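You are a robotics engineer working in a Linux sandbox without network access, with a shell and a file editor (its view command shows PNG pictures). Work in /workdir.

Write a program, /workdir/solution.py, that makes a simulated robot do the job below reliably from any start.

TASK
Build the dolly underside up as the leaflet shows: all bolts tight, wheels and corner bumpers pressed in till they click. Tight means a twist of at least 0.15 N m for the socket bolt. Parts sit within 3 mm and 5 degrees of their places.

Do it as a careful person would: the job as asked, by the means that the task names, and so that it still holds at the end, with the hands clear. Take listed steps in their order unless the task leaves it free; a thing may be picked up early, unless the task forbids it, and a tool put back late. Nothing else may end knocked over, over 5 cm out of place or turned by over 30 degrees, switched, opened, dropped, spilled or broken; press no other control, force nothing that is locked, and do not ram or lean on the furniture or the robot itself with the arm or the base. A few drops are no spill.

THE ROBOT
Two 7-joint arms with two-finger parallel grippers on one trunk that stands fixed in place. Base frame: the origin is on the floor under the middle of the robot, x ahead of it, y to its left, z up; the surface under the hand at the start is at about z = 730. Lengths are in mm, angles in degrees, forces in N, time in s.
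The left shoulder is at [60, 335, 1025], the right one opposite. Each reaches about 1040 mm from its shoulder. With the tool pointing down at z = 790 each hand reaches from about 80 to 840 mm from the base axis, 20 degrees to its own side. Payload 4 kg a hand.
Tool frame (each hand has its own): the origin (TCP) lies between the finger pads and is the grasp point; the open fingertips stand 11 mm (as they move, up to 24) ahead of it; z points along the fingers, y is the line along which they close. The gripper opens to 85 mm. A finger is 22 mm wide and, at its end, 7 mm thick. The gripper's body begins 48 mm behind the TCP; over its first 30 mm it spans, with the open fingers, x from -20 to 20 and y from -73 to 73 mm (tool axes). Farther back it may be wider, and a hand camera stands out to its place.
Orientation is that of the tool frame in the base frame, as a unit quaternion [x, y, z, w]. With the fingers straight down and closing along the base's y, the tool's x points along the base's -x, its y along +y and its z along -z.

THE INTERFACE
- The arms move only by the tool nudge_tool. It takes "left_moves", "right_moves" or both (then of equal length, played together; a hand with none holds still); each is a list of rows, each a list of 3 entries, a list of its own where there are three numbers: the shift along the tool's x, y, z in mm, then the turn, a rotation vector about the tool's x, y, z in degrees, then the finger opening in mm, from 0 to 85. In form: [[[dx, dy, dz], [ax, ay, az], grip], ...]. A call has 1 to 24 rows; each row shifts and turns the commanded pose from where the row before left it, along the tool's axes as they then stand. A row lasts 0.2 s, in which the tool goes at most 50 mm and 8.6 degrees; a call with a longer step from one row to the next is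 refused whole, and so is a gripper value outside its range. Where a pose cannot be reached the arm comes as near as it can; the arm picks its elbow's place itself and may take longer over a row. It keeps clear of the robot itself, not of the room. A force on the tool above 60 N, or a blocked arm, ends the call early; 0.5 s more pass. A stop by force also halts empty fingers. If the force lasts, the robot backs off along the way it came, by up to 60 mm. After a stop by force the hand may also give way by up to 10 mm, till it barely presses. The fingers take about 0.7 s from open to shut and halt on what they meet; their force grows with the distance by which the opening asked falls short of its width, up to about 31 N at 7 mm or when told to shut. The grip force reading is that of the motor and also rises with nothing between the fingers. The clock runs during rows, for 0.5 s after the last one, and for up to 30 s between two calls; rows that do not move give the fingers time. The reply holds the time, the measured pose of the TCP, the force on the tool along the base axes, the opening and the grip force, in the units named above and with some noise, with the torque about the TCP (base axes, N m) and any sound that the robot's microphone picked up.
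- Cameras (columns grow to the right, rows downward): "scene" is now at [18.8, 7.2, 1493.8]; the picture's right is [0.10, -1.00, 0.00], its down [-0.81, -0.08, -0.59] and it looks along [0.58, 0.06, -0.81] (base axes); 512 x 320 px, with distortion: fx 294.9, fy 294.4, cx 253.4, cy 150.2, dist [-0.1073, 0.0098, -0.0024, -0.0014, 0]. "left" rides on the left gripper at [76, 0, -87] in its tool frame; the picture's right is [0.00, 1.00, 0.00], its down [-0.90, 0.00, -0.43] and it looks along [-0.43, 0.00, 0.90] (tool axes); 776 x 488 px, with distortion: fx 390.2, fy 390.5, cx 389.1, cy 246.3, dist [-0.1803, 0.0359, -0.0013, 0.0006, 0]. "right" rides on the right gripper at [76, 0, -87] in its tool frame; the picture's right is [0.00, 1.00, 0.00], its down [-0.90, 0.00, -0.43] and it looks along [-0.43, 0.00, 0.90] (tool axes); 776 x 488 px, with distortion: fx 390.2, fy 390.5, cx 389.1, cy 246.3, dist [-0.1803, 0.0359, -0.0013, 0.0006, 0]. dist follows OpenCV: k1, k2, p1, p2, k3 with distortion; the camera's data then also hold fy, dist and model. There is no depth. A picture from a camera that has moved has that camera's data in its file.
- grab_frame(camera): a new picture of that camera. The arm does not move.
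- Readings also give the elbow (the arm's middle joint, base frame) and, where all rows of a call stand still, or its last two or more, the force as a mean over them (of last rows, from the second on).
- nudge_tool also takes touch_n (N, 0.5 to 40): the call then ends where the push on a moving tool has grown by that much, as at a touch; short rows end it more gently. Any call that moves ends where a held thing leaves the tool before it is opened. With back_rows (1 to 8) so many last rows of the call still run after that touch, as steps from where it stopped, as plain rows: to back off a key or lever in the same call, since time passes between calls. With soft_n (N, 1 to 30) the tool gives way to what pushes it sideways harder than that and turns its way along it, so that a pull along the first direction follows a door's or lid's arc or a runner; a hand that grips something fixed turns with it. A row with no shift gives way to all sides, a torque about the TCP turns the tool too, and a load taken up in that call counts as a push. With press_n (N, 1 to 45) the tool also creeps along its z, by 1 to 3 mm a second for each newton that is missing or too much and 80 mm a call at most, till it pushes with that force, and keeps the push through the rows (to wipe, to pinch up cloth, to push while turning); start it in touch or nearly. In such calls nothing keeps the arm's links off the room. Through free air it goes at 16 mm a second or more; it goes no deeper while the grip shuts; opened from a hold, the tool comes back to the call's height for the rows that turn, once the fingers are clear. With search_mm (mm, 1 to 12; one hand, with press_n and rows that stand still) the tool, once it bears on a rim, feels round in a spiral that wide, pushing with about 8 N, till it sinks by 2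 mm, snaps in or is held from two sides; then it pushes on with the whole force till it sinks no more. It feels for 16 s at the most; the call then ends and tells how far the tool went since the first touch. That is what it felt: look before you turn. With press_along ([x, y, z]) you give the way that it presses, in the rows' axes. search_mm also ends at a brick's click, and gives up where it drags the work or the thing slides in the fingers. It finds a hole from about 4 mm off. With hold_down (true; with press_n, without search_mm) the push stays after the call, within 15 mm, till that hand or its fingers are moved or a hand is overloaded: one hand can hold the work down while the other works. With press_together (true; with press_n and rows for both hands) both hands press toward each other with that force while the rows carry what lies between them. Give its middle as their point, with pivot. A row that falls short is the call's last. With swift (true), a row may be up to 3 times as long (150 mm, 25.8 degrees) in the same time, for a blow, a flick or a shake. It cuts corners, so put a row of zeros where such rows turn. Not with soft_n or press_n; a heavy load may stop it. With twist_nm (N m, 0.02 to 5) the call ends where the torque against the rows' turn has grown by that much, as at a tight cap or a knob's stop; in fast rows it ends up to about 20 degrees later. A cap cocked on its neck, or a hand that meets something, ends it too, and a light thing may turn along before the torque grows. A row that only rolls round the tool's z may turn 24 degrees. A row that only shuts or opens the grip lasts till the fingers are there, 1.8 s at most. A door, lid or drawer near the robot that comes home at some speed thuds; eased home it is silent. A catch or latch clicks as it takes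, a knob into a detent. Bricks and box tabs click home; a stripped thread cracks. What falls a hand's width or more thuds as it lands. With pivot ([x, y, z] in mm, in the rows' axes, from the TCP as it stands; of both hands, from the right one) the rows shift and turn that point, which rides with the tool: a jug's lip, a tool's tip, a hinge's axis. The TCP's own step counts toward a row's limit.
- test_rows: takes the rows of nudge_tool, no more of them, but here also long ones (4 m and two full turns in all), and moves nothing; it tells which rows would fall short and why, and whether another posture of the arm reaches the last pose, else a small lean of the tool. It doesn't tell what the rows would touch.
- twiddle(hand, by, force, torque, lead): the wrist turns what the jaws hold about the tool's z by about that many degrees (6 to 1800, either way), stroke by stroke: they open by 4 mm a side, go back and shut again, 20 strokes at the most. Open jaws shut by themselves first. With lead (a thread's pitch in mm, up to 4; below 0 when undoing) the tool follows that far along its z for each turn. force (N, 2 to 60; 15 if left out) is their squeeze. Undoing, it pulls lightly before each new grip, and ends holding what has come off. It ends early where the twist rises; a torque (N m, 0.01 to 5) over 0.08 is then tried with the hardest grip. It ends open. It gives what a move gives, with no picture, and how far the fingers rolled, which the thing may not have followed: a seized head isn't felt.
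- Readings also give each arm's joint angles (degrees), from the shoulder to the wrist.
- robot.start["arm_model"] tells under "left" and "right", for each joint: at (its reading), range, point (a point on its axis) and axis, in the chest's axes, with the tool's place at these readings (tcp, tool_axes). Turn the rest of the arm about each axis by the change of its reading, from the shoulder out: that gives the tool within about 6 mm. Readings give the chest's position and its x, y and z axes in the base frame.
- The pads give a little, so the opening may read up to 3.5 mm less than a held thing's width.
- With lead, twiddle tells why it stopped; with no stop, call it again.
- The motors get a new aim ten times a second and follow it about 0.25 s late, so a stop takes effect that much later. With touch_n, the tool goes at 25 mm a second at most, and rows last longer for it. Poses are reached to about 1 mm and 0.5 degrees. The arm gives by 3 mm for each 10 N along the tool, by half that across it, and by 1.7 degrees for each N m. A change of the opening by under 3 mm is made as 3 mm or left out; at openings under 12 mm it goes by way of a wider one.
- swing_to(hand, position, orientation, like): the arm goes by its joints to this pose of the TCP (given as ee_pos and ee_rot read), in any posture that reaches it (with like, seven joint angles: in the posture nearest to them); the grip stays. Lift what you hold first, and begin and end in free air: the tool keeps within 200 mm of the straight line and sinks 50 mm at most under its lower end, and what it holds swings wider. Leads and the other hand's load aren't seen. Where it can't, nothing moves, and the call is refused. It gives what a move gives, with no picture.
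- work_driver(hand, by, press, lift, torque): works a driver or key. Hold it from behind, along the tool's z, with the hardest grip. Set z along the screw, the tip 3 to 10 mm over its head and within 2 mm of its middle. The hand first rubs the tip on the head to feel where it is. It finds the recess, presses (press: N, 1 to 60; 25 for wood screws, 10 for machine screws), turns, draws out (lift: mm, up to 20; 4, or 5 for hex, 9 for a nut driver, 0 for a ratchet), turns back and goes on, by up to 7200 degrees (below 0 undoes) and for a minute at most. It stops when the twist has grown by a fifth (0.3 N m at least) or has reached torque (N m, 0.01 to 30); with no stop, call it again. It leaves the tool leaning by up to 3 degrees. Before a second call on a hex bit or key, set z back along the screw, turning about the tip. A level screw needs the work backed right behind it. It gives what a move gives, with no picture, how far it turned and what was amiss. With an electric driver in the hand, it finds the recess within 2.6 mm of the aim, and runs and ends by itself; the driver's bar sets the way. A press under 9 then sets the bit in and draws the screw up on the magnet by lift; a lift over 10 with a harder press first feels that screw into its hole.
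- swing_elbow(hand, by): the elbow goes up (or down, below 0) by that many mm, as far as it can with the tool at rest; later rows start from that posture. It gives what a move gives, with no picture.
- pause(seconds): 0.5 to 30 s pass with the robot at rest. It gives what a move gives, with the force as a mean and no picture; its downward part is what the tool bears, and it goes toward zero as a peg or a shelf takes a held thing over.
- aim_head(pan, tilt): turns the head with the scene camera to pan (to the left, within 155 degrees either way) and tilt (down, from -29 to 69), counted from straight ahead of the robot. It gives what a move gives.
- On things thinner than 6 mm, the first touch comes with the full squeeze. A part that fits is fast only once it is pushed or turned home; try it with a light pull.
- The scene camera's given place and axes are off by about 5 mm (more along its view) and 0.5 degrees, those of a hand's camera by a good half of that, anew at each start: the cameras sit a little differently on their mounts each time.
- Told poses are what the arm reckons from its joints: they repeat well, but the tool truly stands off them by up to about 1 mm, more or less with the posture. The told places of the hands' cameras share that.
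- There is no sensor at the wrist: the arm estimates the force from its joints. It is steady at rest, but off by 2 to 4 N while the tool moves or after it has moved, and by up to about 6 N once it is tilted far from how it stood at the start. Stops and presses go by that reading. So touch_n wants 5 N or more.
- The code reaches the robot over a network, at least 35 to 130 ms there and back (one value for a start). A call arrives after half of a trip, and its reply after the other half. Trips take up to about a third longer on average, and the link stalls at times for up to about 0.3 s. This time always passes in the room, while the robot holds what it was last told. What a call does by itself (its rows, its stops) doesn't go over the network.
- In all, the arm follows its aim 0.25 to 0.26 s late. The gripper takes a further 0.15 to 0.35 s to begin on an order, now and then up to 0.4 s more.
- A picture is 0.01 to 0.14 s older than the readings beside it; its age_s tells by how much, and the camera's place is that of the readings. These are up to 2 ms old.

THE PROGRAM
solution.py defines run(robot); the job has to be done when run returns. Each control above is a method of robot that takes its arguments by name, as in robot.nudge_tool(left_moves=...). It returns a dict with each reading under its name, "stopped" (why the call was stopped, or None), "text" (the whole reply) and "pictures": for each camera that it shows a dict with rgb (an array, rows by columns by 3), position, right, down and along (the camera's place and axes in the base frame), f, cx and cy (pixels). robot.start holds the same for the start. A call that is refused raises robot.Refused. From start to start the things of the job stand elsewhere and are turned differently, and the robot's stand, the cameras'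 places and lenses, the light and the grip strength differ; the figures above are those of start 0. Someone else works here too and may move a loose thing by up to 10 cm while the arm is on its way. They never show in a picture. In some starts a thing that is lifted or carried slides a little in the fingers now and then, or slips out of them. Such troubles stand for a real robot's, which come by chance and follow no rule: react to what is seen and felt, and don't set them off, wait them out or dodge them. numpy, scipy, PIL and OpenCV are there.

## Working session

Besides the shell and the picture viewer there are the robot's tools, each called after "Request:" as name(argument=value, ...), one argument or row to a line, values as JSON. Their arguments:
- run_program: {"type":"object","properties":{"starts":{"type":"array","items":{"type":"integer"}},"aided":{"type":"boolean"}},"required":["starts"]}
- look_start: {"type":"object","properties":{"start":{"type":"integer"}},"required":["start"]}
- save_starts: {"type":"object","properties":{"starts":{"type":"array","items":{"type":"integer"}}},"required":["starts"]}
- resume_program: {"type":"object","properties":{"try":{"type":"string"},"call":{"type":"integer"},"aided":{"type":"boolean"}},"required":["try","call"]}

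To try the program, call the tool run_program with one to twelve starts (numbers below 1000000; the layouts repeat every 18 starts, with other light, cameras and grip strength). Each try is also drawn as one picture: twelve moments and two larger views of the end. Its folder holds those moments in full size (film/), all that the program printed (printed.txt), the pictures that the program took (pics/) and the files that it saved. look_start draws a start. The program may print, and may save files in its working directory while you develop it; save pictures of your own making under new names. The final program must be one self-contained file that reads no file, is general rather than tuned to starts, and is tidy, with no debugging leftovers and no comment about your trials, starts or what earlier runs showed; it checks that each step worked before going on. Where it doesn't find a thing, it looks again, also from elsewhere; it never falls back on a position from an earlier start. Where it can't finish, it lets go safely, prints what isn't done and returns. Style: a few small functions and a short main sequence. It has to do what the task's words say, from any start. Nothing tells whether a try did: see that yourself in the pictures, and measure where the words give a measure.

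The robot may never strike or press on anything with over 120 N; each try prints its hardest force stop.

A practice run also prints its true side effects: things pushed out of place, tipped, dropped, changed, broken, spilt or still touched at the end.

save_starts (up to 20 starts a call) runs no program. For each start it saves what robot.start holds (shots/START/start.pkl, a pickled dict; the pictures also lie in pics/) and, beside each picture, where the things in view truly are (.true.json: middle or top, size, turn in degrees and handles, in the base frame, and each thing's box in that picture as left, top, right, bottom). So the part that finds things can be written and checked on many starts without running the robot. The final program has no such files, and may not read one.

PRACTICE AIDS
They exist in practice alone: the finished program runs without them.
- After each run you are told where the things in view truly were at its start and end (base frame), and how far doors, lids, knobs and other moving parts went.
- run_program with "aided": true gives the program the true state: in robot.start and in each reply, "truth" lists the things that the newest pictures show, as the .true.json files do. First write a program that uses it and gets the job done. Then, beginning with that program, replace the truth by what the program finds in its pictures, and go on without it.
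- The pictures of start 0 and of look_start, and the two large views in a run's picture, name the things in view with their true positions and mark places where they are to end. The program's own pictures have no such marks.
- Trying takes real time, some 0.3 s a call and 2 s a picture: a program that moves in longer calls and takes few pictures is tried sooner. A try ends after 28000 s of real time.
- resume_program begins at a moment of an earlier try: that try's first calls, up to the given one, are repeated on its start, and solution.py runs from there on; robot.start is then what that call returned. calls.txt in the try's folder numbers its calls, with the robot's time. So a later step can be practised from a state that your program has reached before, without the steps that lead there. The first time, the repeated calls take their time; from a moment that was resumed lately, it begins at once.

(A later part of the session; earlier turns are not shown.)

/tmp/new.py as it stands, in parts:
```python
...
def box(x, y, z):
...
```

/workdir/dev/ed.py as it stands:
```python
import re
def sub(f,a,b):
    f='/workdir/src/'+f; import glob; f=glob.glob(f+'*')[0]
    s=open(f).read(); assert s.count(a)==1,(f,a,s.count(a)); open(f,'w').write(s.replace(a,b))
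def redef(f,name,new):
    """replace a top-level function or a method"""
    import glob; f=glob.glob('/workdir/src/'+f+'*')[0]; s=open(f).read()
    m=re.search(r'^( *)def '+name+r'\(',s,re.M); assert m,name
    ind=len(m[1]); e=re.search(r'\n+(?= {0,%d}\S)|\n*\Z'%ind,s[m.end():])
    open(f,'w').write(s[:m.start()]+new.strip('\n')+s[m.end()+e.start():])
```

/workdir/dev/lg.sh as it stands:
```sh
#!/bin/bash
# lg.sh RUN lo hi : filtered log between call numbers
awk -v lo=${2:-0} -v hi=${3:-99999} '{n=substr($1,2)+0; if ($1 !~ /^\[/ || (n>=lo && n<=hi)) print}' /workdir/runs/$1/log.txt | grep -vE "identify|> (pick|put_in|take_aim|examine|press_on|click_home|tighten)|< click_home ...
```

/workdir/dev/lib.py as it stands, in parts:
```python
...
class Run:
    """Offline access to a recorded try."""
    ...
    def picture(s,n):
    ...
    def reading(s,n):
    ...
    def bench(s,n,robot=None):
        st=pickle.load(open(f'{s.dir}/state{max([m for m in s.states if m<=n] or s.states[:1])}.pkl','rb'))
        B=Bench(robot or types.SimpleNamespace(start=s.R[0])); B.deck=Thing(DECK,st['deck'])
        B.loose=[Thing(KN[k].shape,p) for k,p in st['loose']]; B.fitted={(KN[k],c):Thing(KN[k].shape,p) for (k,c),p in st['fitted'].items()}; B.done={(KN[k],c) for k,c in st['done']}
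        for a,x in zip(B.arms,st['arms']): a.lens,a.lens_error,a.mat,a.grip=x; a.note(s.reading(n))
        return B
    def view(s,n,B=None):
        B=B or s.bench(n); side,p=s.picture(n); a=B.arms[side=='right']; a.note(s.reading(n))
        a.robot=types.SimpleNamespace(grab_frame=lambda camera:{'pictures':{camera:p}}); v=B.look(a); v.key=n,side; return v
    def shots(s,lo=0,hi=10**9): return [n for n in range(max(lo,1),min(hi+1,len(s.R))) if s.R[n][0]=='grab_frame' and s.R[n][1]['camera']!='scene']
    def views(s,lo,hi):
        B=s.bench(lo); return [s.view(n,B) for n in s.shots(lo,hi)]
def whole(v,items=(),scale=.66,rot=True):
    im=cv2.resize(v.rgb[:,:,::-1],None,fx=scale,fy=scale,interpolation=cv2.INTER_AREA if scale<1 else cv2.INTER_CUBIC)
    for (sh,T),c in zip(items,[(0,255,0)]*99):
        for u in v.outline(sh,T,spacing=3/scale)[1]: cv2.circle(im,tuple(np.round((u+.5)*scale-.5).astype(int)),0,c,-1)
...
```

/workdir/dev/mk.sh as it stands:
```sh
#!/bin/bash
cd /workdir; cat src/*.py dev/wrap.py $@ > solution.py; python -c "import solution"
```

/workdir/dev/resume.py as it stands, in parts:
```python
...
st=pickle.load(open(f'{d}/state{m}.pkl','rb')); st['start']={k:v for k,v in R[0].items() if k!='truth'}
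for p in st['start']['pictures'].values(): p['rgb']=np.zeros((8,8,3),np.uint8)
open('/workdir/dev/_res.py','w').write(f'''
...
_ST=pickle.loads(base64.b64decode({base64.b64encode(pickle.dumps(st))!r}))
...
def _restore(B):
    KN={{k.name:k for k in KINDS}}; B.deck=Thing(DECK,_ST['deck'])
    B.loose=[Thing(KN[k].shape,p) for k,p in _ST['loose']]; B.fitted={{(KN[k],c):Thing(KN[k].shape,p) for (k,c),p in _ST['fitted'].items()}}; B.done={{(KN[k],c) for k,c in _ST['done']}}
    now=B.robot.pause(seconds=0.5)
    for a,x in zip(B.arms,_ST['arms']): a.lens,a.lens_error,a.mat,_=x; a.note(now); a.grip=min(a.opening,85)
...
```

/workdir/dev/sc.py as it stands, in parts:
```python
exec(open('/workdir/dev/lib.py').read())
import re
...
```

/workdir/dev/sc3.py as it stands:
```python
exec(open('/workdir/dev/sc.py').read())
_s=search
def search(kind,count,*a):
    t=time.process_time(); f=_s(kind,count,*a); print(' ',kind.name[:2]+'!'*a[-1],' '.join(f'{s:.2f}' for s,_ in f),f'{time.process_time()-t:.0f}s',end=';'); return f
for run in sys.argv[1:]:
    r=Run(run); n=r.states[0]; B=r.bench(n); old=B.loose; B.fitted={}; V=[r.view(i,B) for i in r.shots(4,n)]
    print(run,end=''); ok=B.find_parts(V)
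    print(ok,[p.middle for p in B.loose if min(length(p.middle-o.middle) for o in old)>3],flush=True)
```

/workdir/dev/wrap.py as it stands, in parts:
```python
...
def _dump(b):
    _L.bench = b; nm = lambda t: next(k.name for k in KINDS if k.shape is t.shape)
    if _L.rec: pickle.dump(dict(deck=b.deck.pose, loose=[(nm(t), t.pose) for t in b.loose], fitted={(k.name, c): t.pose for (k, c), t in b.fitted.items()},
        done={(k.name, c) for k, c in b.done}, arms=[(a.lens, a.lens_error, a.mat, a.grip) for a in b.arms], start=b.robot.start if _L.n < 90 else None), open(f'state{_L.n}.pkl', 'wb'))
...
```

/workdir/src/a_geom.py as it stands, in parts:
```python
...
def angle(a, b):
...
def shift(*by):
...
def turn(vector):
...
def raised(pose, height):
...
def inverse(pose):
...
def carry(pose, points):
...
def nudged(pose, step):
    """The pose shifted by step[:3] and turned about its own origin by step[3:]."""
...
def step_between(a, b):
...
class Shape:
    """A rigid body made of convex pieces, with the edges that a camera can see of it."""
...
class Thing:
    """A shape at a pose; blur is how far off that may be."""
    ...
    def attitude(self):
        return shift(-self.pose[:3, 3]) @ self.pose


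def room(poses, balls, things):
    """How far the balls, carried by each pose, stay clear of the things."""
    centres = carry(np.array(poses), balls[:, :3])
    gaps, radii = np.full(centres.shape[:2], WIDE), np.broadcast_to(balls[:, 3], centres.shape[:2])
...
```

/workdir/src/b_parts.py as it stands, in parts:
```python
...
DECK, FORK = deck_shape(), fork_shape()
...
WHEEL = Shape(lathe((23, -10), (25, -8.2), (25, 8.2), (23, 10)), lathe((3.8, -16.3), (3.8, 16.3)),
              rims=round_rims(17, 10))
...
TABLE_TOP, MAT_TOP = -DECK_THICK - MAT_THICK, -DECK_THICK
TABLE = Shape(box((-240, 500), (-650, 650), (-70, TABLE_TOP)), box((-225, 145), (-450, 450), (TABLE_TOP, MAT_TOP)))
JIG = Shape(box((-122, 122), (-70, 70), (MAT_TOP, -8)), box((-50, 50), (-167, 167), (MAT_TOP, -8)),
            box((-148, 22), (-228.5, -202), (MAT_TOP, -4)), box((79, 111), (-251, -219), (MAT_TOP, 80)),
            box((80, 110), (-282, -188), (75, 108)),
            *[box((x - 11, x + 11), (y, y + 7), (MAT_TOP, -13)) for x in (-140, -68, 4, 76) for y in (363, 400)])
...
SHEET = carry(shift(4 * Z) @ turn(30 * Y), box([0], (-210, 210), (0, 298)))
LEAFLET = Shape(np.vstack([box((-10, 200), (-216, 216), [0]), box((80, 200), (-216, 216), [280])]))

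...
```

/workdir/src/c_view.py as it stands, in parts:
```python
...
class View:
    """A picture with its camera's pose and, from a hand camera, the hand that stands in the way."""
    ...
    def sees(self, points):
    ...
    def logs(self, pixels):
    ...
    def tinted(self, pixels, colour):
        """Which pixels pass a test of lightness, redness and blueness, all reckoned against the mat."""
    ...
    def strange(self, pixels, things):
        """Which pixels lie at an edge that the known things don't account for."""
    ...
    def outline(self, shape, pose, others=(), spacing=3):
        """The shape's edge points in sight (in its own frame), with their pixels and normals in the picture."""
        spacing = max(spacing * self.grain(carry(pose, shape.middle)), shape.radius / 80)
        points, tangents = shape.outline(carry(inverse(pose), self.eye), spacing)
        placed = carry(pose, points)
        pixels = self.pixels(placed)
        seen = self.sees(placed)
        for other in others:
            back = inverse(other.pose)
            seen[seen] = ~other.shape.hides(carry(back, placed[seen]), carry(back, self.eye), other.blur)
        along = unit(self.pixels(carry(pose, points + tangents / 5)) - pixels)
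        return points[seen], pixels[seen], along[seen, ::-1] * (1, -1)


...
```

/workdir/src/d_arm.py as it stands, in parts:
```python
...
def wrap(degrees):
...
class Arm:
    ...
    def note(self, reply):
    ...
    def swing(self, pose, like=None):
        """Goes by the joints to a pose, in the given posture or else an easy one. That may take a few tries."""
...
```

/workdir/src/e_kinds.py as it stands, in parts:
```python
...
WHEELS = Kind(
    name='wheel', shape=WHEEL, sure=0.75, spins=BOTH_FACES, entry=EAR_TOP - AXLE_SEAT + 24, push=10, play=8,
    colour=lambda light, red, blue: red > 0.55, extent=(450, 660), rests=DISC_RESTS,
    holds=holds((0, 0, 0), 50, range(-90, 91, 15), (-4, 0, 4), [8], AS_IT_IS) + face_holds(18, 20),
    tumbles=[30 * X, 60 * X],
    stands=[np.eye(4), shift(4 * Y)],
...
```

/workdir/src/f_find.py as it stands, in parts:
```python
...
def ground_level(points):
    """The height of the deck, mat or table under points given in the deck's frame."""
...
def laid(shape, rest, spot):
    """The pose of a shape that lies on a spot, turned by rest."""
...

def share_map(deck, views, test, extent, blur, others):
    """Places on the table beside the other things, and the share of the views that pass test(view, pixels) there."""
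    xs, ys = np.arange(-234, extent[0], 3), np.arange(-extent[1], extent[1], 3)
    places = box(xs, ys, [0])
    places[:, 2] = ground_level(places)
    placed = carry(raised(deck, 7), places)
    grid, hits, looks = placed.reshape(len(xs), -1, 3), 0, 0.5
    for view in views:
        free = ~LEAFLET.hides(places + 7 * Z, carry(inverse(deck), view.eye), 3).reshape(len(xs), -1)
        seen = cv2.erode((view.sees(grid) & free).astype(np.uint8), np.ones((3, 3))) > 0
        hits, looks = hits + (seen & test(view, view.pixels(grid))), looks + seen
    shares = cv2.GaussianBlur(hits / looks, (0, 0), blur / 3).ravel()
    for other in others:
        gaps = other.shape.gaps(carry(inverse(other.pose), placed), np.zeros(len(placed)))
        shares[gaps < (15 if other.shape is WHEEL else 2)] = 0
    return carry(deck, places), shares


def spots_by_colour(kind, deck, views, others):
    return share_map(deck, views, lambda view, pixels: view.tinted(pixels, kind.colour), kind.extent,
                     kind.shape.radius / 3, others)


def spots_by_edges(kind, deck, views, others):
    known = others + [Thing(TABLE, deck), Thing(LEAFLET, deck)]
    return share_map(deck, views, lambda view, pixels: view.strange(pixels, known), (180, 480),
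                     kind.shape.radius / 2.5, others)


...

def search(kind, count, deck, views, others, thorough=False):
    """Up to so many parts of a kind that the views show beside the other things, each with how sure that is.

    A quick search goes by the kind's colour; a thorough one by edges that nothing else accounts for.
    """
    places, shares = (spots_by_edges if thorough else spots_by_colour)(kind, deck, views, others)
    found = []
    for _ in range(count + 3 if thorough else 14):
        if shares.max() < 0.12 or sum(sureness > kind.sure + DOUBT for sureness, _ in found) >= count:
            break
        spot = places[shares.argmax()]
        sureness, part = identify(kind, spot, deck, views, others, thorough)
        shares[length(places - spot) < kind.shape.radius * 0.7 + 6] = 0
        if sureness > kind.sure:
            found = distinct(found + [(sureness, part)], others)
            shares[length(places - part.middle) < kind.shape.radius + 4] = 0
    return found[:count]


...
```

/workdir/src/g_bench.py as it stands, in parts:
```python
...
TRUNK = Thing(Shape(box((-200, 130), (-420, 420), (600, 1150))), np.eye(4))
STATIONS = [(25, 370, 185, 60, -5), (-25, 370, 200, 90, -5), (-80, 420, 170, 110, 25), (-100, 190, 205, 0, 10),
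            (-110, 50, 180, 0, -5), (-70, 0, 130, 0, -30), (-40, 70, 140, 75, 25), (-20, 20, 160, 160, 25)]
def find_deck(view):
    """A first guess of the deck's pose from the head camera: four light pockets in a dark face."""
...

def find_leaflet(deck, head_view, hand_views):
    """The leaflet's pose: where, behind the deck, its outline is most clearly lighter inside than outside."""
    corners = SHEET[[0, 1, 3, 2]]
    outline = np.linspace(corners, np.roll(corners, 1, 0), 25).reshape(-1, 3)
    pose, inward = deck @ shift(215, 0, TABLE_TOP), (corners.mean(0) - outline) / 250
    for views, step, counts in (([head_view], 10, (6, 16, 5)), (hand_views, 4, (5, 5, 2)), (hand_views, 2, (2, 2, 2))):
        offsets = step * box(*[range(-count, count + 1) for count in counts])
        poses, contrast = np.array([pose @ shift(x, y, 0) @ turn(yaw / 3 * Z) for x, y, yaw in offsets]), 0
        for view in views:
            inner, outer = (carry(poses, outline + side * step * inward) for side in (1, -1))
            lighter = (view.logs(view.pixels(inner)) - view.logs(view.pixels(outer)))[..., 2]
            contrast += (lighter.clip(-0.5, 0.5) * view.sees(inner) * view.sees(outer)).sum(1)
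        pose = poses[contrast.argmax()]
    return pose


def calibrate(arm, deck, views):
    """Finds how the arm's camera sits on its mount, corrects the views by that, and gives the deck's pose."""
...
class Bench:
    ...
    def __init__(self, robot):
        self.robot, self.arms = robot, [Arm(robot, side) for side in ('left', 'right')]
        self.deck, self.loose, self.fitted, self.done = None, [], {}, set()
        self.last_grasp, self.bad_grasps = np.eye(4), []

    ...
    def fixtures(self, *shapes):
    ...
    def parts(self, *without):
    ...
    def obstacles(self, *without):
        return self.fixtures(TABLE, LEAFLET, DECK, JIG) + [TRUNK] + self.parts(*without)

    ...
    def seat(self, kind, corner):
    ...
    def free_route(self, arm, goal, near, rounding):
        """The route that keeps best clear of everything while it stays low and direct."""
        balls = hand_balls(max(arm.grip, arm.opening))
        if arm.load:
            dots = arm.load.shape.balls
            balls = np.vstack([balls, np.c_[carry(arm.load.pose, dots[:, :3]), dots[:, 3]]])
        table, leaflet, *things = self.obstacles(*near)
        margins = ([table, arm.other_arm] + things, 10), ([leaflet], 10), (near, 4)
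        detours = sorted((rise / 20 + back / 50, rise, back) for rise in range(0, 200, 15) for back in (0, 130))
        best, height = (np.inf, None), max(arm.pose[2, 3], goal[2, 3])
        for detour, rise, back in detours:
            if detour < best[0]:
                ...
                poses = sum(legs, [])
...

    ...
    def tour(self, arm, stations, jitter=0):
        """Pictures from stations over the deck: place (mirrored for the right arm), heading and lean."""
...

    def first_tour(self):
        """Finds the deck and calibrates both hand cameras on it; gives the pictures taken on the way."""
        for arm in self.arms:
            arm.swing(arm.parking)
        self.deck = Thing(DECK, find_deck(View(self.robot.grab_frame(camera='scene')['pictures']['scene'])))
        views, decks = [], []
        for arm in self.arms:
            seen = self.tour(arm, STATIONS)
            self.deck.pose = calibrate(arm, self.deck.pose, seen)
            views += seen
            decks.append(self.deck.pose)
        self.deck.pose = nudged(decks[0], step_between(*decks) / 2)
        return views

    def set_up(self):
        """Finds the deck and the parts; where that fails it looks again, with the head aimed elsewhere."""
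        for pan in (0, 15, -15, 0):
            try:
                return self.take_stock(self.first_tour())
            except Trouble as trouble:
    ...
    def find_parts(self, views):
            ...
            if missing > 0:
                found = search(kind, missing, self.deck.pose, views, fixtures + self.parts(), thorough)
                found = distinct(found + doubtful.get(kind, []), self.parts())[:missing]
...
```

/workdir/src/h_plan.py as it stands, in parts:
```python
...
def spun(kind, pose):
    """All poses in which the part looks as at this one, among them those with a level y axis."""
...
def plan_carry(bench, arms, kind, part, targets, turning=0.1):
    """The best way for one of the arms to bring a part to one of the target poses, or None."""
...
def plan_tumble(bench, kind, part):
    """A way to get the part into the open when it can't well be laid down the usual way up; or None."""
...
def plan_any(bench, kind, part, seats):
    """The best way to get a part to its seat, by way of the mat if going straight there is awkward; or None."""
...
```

View /workdir/view/a.png

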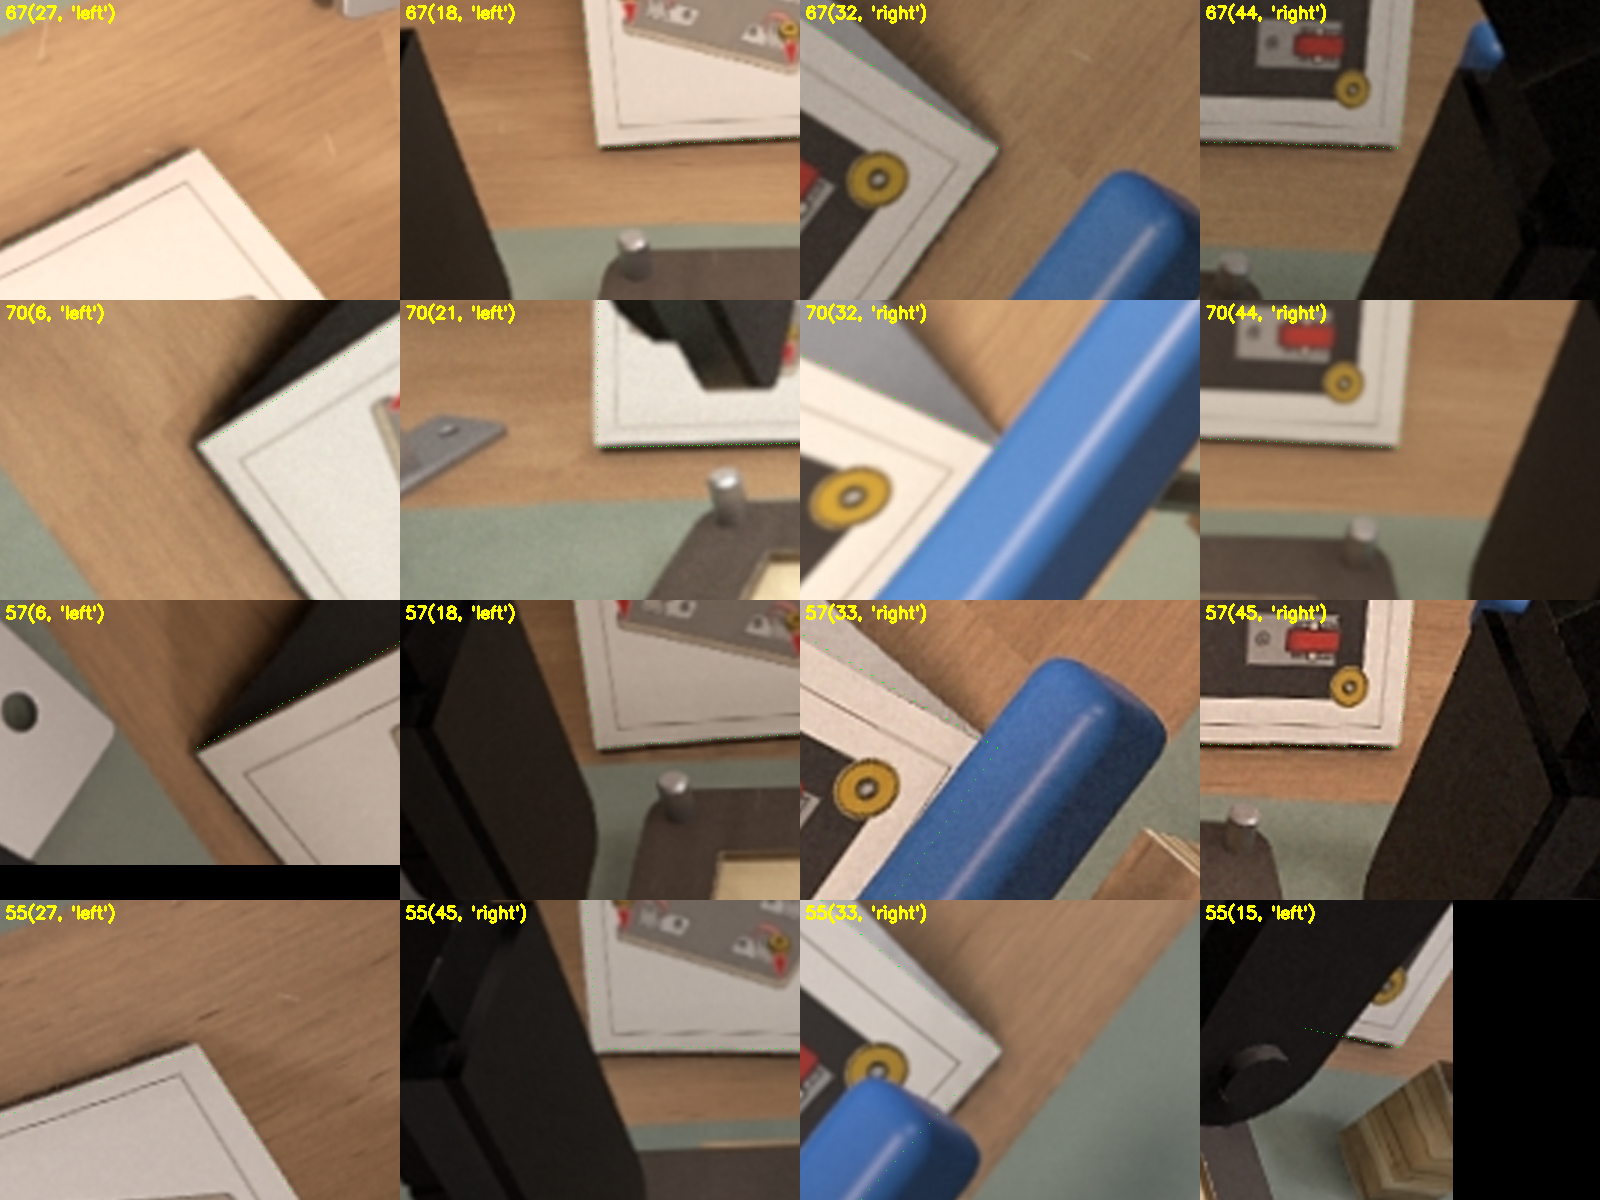

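```bash
cd /workdir && cat > /tmp/e4.py <<'EOF'
exec(open('/workdir/dev/ed.py').read())
sub('a','''        return shift(-self.pose[:3, 3]) @ self.pose
''','''        return shift(-self.pose[:3, 3]) @ self.pose

    def hides(self, points, eye):
        back = inverse(self.pose)
        return self.shape.hides(carry(back, points), carry(back, eye), self.blur)
''')
sub('c','''            back = inverse(other.pose)
            seen[seen] = ~other.shape.hides(carry(back, placed[seen]), carry(back, self.eye), other.blur)
''','''            seen[seen] = ~other.hides(placed[seen], self.eye)
''')
redef('f','spots_by_colour','def XX(): pass'); redef('f','spots_by_edges','def XX(): pass')
sub('f','def XX(): pass\n\n\ndef XX(): pass\n\n\n','')
redef('f','share_map','''
def likely_spots(kind, deck, leaflet, views, others, thorough):
    """Places on the table beside the other things, and the share of the views that hint at a part there."""
    beyond, beside = (180, 480) if thorough else kind.extent
    xs, known = np.arange(-234, beyond, 3), others + [Thing(TABLE, deck), leaflet]
    places = box(xs, np.arange(-beside, beside, 3), [0])
    places[:, 2] = ground_level(places)
    placed = carry(raised(deck, 7), places)
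    grid, hits, looks = placed.reshape(len(xs), -1, 3), 0, 0.5
    for view in views:
        free = view.sees(grid) & ~leaflet.hides(placed, view.eye).reshape(len(xs), -1)
        seen, pixels = cv2.erode(free.astype(np.uint8), np.ones((3, 3))) > 0, view.pixels(grid)
        hints = view.strange(pixels, known) if thorough else view.tinted(pixels, kind.colour)
        hits, looks = hits + (seen & hints), looks + seen
    shares = cv2.GaussianBlur(hits / looks, (0, 0), kind.shape.radius / (7.5 if thorough else 9)).ravel()
    for other in others:
        gaps = other.shape.gaps(carry(inverse(other.pose), placed), np.zeros(len(placed)))
        shares[gaps < (15 if other.shape is WHEEL else 2)] = 0
    return carry(deck, places), shares
''')
sub('f','def search(kind, count, deck, views, others, thorough=False):','def search(kind, count, deck, leaflet, views, others, thorough):')
sub('f','(spots_by_edges if thorough else spots_by_colour)(kind, deck, views, others)','likely_spots(kind, deck, leaflet, views, others, thorough)')
sub('g','search(kind, missing, self.deck.pose, views,','search(kind, missing, self.deck.pose, self.leaflet, views,')
sub('g','self.deck, self.loose, self.fitted, self.done = None, [], {}, set()','self.deck, self.leaflet, self.loose, self.fitted, self.done = None, None, [], {}, set()')
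sub('g','return self.fixtures(TABLE, LEAFLET, DECK, JIG) + [TRUNK] + self.parts(*without)','return self.fixtures(TABLE, DECK, JIG) + [self.leaflet, TRUNK] + self.parts(*without)')
sub('g','''        table, leaflet, *things = self.obstacles(*near)
        margins = ([table, arm.other_arm] + things, 10), ([leaflet], 10), (near, 4)
''','''        things = [thing for thing in self.obstacles(*near) if thing is not self.leaflet]
        margins = (things + [arm.other_arm], 10), ([self.leaflet], 10), (near, 4)
''')
redef('g','find_leaflet','''
def find_leaflet(guess, views, step, counts):
    """The leaflet, where its outline is most clearly lighter inside; up to so many steps in x, y and yaw off."""
    corners = SHEET[[0, 1, 3, 2]]
    outline = np.linspace(corners, np.roll(corners, 1, 0), 25).reshape(-1, 3)
    offsets, inward = step * box(*[range(-n, n + 1) for n in counts]), step * (corners.mean(0) - outline) / 250
    poses, contrast = np.array([guess @ shift(x, y, 0) @ turn(yaw / 3 * Z) for x, y, yaw in offsets]), 0
    for view in views:
        inner, outer = carry(poses, outline + inward), carry(poses, outline - inward)
        lighter = (view.logs(view.pixels(inner)) - view.logs(view.pixels(outer)))[..., 2]
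        contrast += (lighter.clip(-0.5, 0.5) * view.sees(inner) * view.sees(outer)).sum(1)
    return Thing(LEAFLET, poses[contrast.argmax()])
''')
redef('g','first_tour','''
    def first_tour(self):
        """Finds deck and leaflet, and calibrates both hand cameras on the deck; gives the pictures taken on the way."""
        for arm in self.arms:
            arm.swing(arm.parking)
        head_view = View(self.robot.grab_frame(camera='scene')['pictures']['scene'])
        self.deck = Thing(DECK, find_deck(head_view))
        self.leaflet = find_leaflet(self.deck.pose @ shift(215, 0, TABLE_TOP), [head_view], 10, (7, 16, 6))
        views, decks = [], []
        for arm in self.arms:
            seen = self.tour(arm, STATIONS)
            self.deck.pose = calibrate(arm, self.deck.pose, seen)
            views += seen
            decks.append(self.deck.pose)
        self.deck.pose = nudged(decks[0], step_between(*decks) / 2)
        for step, counts in ((4, (5, 5, 2)), (2, (2, 2, 2))):
            self.leaflet = find_leaflet(self.leaflet.pose, views, step, counts)
        return views
''')
sub('b','LEAFLET = Shape(np.vstack([box((-10, 200), (-216, 216), [0]), box((80, 200), (-216, 216), [280])]))','LEAFLET = Shape(np.vstack([box((-8, 200), (-214, 214), [0]), box((70, 200), (-214, 214), [280])]))')
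EOF
python /tmp/e4.py && python - <<'EOF'
import re
def rep(f,a,b):
    s=open(f).read(); assert s.count(a)==1,(f,a); open(f,'w').write(s.replace(a,b))
rep('/workdir/dev/wrap.py',"dict(deck=b.deck.pose, loose","dict(deck=b.deck.pose, leaflet=b.leaflet.pose, loose")
rep('/workdir/dev/lib.py',"""        for a,x in zip(B.arms,st['arms']): a.lens,a.lens_error,a.mat,a.grip=x; a.note(s.reading(n))
        return B""","""        for a,x in zip(B.arms,st['arms']): a.lens,a.lens_error,a.mat,a.grip=x; a.note(s.reading(n))
        if 'leaflet' in st: B.leaflet=Thing(LEAFLET,st['leaflet'])
        else:
            if not hasattr(s,'leaflet'):
                s.leaflet=None; B0=s.bench(0); V=[s.view(i,B0) for i in s.shots(4,s.states[0])[:16]]
                v=View(s.picture(next(i for i in range(1,len(s.R)) if s.R[i][0]=='grab_frame'))[1])
                L=find_leaflet(find_deck(v)@shift(215,0,TABLE_TOP),[v],10,(7,16,6))
                for a in ((4,(5,5,2)),(2,(2,2,2))): L=find_leaflet(L.pose,V,*a)
                s.leaflet=L
            B.leaflet=s.leaflet
        return B""")
rep('/workdir/dev/resume.py',"B.deck=Thing(DECK,_ST['deck'])","B.deck=Thing(DECK,_ST['deck']); B.leaflet=Thing(LEAFLET,_ST['leaflet'])")
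rep('/workdir/dev/resume.py',"for p in st['start']['pictures']","if 'leaflet' not in st:\n    import subprocess; st['leaflet']=np.array(eval(subprocess.check_output(['python','-c',f\"exec(open('/workdir/dev/lib.py').read());print(Run('{run}').bench(0).leaflet.pose.tolist())\"])))\nfor p in st['start']['pictures']")
EOF
cat dev/sc.py | head -30; sed -i "s/print(run,end=''); ok/q=inverse(B.deck.pose)@B.leaflet.pose; print(run,q[:2,3].round(0),turn_of(q)[2].round(0),end=''); ok/" dev/sc3.py
(python dev/sc3.py $(for s in 54 55 56 57 58 59 60 61 62; do echo 026_start$s; done) > /tmp/a1.txt 2>&1 &
python dev/sc3.py 026_start63 026_start64 026_start65 $(for s in 66 67 68 69 70 71; do echo 028_start$s; done) > /tmp/a2.txt 2>&1; wait); cat /tmp/a1.txt /tmp/a2.txt
```

```text
exec(open('/workdir/dev/lib.py').read())
import re
SC=[1,3,5,6,8,9,10,12,14,15]
def scene(s,run='024'):
    r=Run(f'{run}_start{s}'); marks=[int(m) for m in re.findall(r'\[(\d+) \d+\] SURVEY',open(r.dir+'/log.txt').read())]
    B=r.bench(marks[0]); B.loose=[]
    surveys=[[r.view(n,B) for n in r.shots(a+1,b)] for a,b in zip(marks,marks[1:])]
    T=[]
    for n in range(len(r.R)-1,marks[0],-1):
        for t in (r.R[n][2].get('truth') or []) if isinstance(r.R[n][2],dict) else []:
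            if t['name'] in NAMES and not any(o[0]==NAMES[t['name']] and length(o[1]-t['centre'])<5 for o in T): T.append((NAMES[t['name']],np.array(t['centre']),t['yaw'],t['tilt']))
    return r,B,surveys,T
def score(B,T):
    out=[]; left=list(B.loose)
    for k,c,yaw,tilt in T:
        m=[p for p in left if p.shape is KN[k].shape and length(p.middle-c)<6 and (k!='fork' or abs(angle(p.pose[:3,2],Z)-tilt)<8)]
        if m: left.remove(m[0])
        else: out.append(f'MISS {k} {c} tilt {tilt:.0f}')
    return out+[f'FALSE {next(k.name for k in KINDS if k.shape is p.shape)} {p.middle} tilt {angle(p.pose[:3,2],Z):.0f}' for p in left]
Traceback (most recent call last):
  File "/workdir/dev/sc3.py", line 6, in <module>
    r=Run(run); n=r.states[0]; B=r.bench(n); old=B.loose; B.fitted={}; V=[r.view(i,B) for i in r.shots(4,n)]
                                 ~~~~~~~^^^
  File "<string>", line 74, in bench
  File "<string>", line 70, in bench
  File "<string>", line 65, in reading
StopIteration
Traceback (most recent call last):
  File "/workdir/dev/sc3.py", line 6, in <module>
    r=Run(run); n=r.states[0]; B=r.bench(n); old=B.loose; B.fitted={}; V=[r.view(i,B) for i in r.shots(4,n)]
                                 ~~~~~~~^^^
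  File "<string>", line 74, in bench
  File "<string>", line 70, in bench
  File "<string>", line 65, in reading
StopIteration
```

```bash
cd /workdir && sed -i 's/B0=s.bench(0);/B0=s.bench(s.states[0]);/' dev/lib.py && sed -i 's/\.bench(0)\.leaflet/.bench(100).leaflet/' dev/resume.py
(python dev/sc3.py $(for s in 54 55 56 57 58 59 60 61 62; do echo 026_start$s; done) > /tmp/a1.txt 2>&1 &
python dev/sc3.py 026_start63 026_start64 026_start65 $(for s in 66 67 68 69 70 71; do echo 028_start$s; done) > /tmp/a2.txt 2>&1; wait); cat /tmp/a1.txt /tmp/a2.txt; W=220 dev/lg.sh 028_start57 800 1000 | head -30
```

```text
026_start54 [201. -44.] -9.0  wh 1.20 1.17 1.09 1.02 6s;  bu 1.18 1.14 1.07 0.96 6s;  fo 1.07 1.07 0.95 0.91 8s;  bo 1.03 1.01 0.94 0.90 6s;True []
026_start55 [187. -76.] -4.0  wh 1.26 1.18 1.10 1.10 7s;  bu 1.13 1.10 1.08 1.05 5s;  fo 0.98 0.96 0.93 0.80 8s;  bo 1.05 1.04 0.90 0.83 6s;True []
026_start56 [207.  53.] 7.0  wh 1.17 1.16 1.11 1.07 5s;  bu 1.14 1.10 1.08 1.08 5s;  fo 0.92 0.88 0.85 0.79 8s;  bo 1.03 1.02 1.00 0.69 10s;  bo! 1.01 8s;True []
026_start57 [176. -20.] 4.0  wh 1.26 1.25 1.21 1.19 6s;  bu 1.22 1.22 1.21 1.11 6s;  fo 1.00 0.95 0.95 0.82 8s;  bo 1.23 1.18 1.08 1.04 5s;True []
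026_start58 [195.  57.] -2.0  wh 1.25 1.20 1.19 1.00 6s;  bu 1.17 1.11 1.07 1.06 5s;  fo 0.99 0.89 0.82 0.80 7s;  bo 1.04 0.97 0.94 0.81 6s;True []
026_start59 [200. -18.] 6.0  wh 1.18 1.13 1.02 0.95 6s;  bu 1.19 1.17 1.15 1.14 5s;  fo 0.96 0.92 0.89 0.85 8s;  bo 1.23 1.18 1.15 1.06 5s;True []
026_start60 [200. -63.] 6.0  wh 1.25 1.23 1.22 1.15 6s;  bu 1.14 1.10 1.10 1.09 5s;  fo 1.05 1.00 0.91 0.91 7s;  bo 1.01 0.98 0.96 0.87 6s;True []
026_start61 [208.   1.] 6.0  wh 1.18 1.17 1.12 1.11 7s;  bu 1.23 1.12 1.10 1.10 4s;  fo 0.82 0.82 0.80 0.78 7s;  bo 1.20 1.13 1.09 0.87 5s;True []
026_start62 [208. -43.] 1.0  wh 1.22 1.21 1.19 1.14 7s;  bu 1.26 1.24 1.18 1.15 5s;  fo 1.15 1.02 0.98 0.96 10s;  bo 1.33 1.21 1.15 1.13 4s;True []
026_start63 [208. -66.] -5.0  wh 1.10 1.07 1.00 0.93 6s;  bu 1.10 1.10 1.01 0.99 5s;  fo 0.89 0.84 0.80 0.74 8s;  bo 0.99 0.98 0.96 0.95 5s;True []
026_start64 [207. -34.] 1.0  wh 1.19 1.15 1.15 1.14 8s;  bu 1.20 1.19 1.16 1.16 6s;  fo 1.09 1.05 1.04 0.90 9s;  bo 1.22 1.10 1.06 1.05 5s;True []
026_start65 [201.  -1.] -7.0  wh 1.21 1.20 1.19 1.18 6s;  bu 1.25 1.22 1.18 1.12 5s;  fo 1.03 1.01 0.99 0.99 8s;  bo 1.31 1.22 1.17 1.12 6s;True []
028_start66 [197. -48.] -0.0  wh 1.27 1.19 1.11 1.11 8s;  bu 1.13 1.13 1.10 0.99 5s;  fo 1.07 0.94 0.92 0.87 8s;  bo 0.93 0.92 0.89 0.83 6s;True []
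028_start67 [216. -32.] 3.0  wh 1.22 1.20 1.15 1.11 7s;  bu 1.18 1.16 1.11 1.09 5s;  fo 0.98 0.94 0.87 0.84 7s;  bo 1.19 1.09 1.08 1.06 5s;True []
028_start68 [195. -33.] -4.0  wh 1.18 1.17 1.11 0.99 5s;  bu 1.14 1.10 1.06 0.94 5s;  fo 1.07 1.01 0.98 0.76 8s;  bo 1.05 0.99 0.97 0.92 5s;True []
028_start69 [195.  16.] -8.0  wh 1.22 1.15 1.10 1.06 6s;  bu 1.20 1.13 1.04 1.03 5s;  fo 0.99 0.85 0.82 0.79 8s;  bo 1.13 1.06 1.03 1.02 6s;True []
028_start70 [201.  30.] -1.0  wh 1.24 1.22 1.19 1.17 5s;  bu 1.08 1.01 0.99 0.94 5s;  fo 0.97 0.96 0.93 0.91 8s;  bo 1.08 1.03 0.87 0.85 5s;True []
028_start71 [199. -26.] -0.0  wh 1.20 1.20 1.14 1.11 5s;  bu 1.23 1.11 1.11 1.08 4s;  fo 0.95 0.91 0.88 0.82 10s;  bo 1.16 1.15 0.92 0.85 7s;True []
[800 1792] held wheel 0.70 0.70 [1.4 0.3 -1.2 0.2 -0.3 -0.3]
[800 1792] locate deck 0.60 [0.6 -0.6 0.9 -0. 0.1 -0.1]
[803 1799] left {'press_n': 10} [587.6, 105.3, 798.3] F [-2.2, 0.9, 9.8] w 49.6 
[811 1805] < seated wheel True 2 0.64 [2. -0.4 0.3 -0.4 0.5 -0. ] 0.64 0.63
[815 1814] left {'press_n': 38} [592.9, 104.6, 836.6] F [-7.7, 1.3, 38.2] w 0.0 heard: snap
[816 1815] < press_on -1.38
[816 1815] > install wheel (-1,-1)
[816 1815] < choose Plan(left 4.8 at [339.5 464.5 748.3] tilt 63>45 w50 hold [0. 0. 12.7] to [476.5 -104.4 789. ])
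[823 1824] < examine [339.9 463.9 748. ]/20
[829 1835] < pick w 50.0 miss [0.2 0. -0.4]
[830 1835] test_rows left hand would fall short: row 5, 6, 7, 8, 9, 10 (row 5: joint 4 at its end (1 is at the shoulder); short by 37.0 mm and 16.0 degrees; another posture of the arm reaches the last pose)
[832 1845] swing_to left {} [467.7, -105.0, 959.7] F [0.1, -1.6, -2.9] w 49.6 
[834 1847] held wheel 0.82 0.82 [-3.5 0.5 0.8 -0.9 1.2 -0.8]
[834 1847] locate deck 0.68 [1.1 -0.8 0.4 0. -0. 0. ]
[837 1854] left {'press_n': 10} [466.1, -105.8, 795.6] F [-0.1, -0.6, 9.3] w 49.6 
[845 1860] < seated wheel True 2 0.83 [1.8 -0.9 0.4 -0.3 -0.1 -0.6] 0.83 0.83
[849 1870] left {'press_n': 38} [476.5, -105.9, 836.6] F [-6.8, 8.2, 38.3] w 0.0 heard: snap
[850 1871] < press_on -1.50
[850 1871] > install wheel (-1,1)
[856 1878] < examine [716.7 228.1 747.8]/1
[856 1878] TROUBLE no wheel can be got at
[856 1878] > recover (wheel,(-1,1)) 25
[910 1933] < seated wheel False 2 0.52 [58.6 -105.6 -29.1 -69.5 69. 69.4] 0.52 0.34 0.29
[910 1933] stock wh[716.6 228.2 747.1]/1 bu[588.5 -432.5 750.4]/3 bu[517.6 -401.9 750.4]/3 bu[380.9 -457.3 746.1]/36 bu[365.5 -321.6 750.5]/2
[910 1933] > install wheel (-1,1)
[918 1954] < examine [716.7 228.2 747.4]/1
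[918 1954] TROUBLE no wheel can be got at
[918 1954] > recover (wheel,(-1,1)) -25
[972 2010] < seated wheel False 2 0.61 [58.8 -105.5 -29.1 -69.5 69.1 69.5] 0.61 0.33 0.31
[972 2010] stock wh[715.7 228.1 747.5]/0 bu[517.8 -402.2 750.6]/3 bu[588.7 -432.8 750.4]/3 bu[365.6 -321.7 750.5]/2 bu[380.9 -458. 746.2]/37
```

```bash
cd /workdir && cat > /tmp/p1.py <<'EOF'
exec(open('/workdir/dev/lib.py').read())
r=Run('028_start57'); B=r.bench(850)
w=[p for p in B.loose if p.shape is WHEEL][0]; seats=spun(WHEELS,B.seat(WHEELS,(-1,1)))
print(carry(inverse(B.leaflet.pose),w.middle))
def d(p): return 'None' if p is None else f'{p.arm.side} {p.cost:.1f} lean {angle(p.grasp[:3,2],-Z):.0f} w{p.hold.width} to {p.target[:3,3]}'
t=time.time(); print(d(plan_any(B,WHEELS,w,seats)),time.time()-t)
att=w.attitude
for x in (150,190,230,270,320,380,440):
    row=[]
    for y in (-600,-500,-400,-330,-270,-150,0,120,240,300,400,500,600):
        p=laid(WHEEL,turn(20*X),carry(B.deck.pose,(x+10,y,TABLE_TOP)))
        if room([p],WHEEL.balls,[Thing(Shape(np.vstack([SHEET,SHEET*(0,1,0)+(200,0,0)])),B.leaflet.pose)])[0]<0: row.append('   .'); continue
        w.pose=p; pl=plan_carry(B,B.arms,WHEELS,w,seats) or plan_tumble(B,WHEELS,w)
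        row.append('  --' if pl is None else f'{pl.cost:4.0f}')
    print(x+10,''.join(row),flush=True)
print(B.deck.pose[:3,3])
EOF
timeout 550 python /tmp/p1.py
```

```text
[ 23.38 246.14  17.12]
left 7.4 lean 60 w50 to [476.07 105.61 789.07] 0.15199065208435059
160    4   4  14  15  22  --   .   .  20  16  17   5   7
200    4   4   4   5   6   .   .   .   4   4   5   6   7
240    5   5   5   6   6   .   .   .   5   5   6   7   8
280    5   5   5   7   7   .   .   .   5   6   7   7   9
330    7   7   7  10  22   .   .   .   7   7   8  17  10
390    8  10  25  --  --   .   .   .  10  23  23  25  25
450   24  23  --  --  --  --  --  --  24  26  --  --  --
[534.23   0.74 759.95]
```

```bash
cd /workdir && mkdir -p bak/s10 && cp src/*.py bak/s10/ && dev/mk.sh && awk 'length>120' src/*.py; python -m pyflakes <(cat src/*.py) 2>&1 | head
```

```text
python3.13: No module named pyflakes
```

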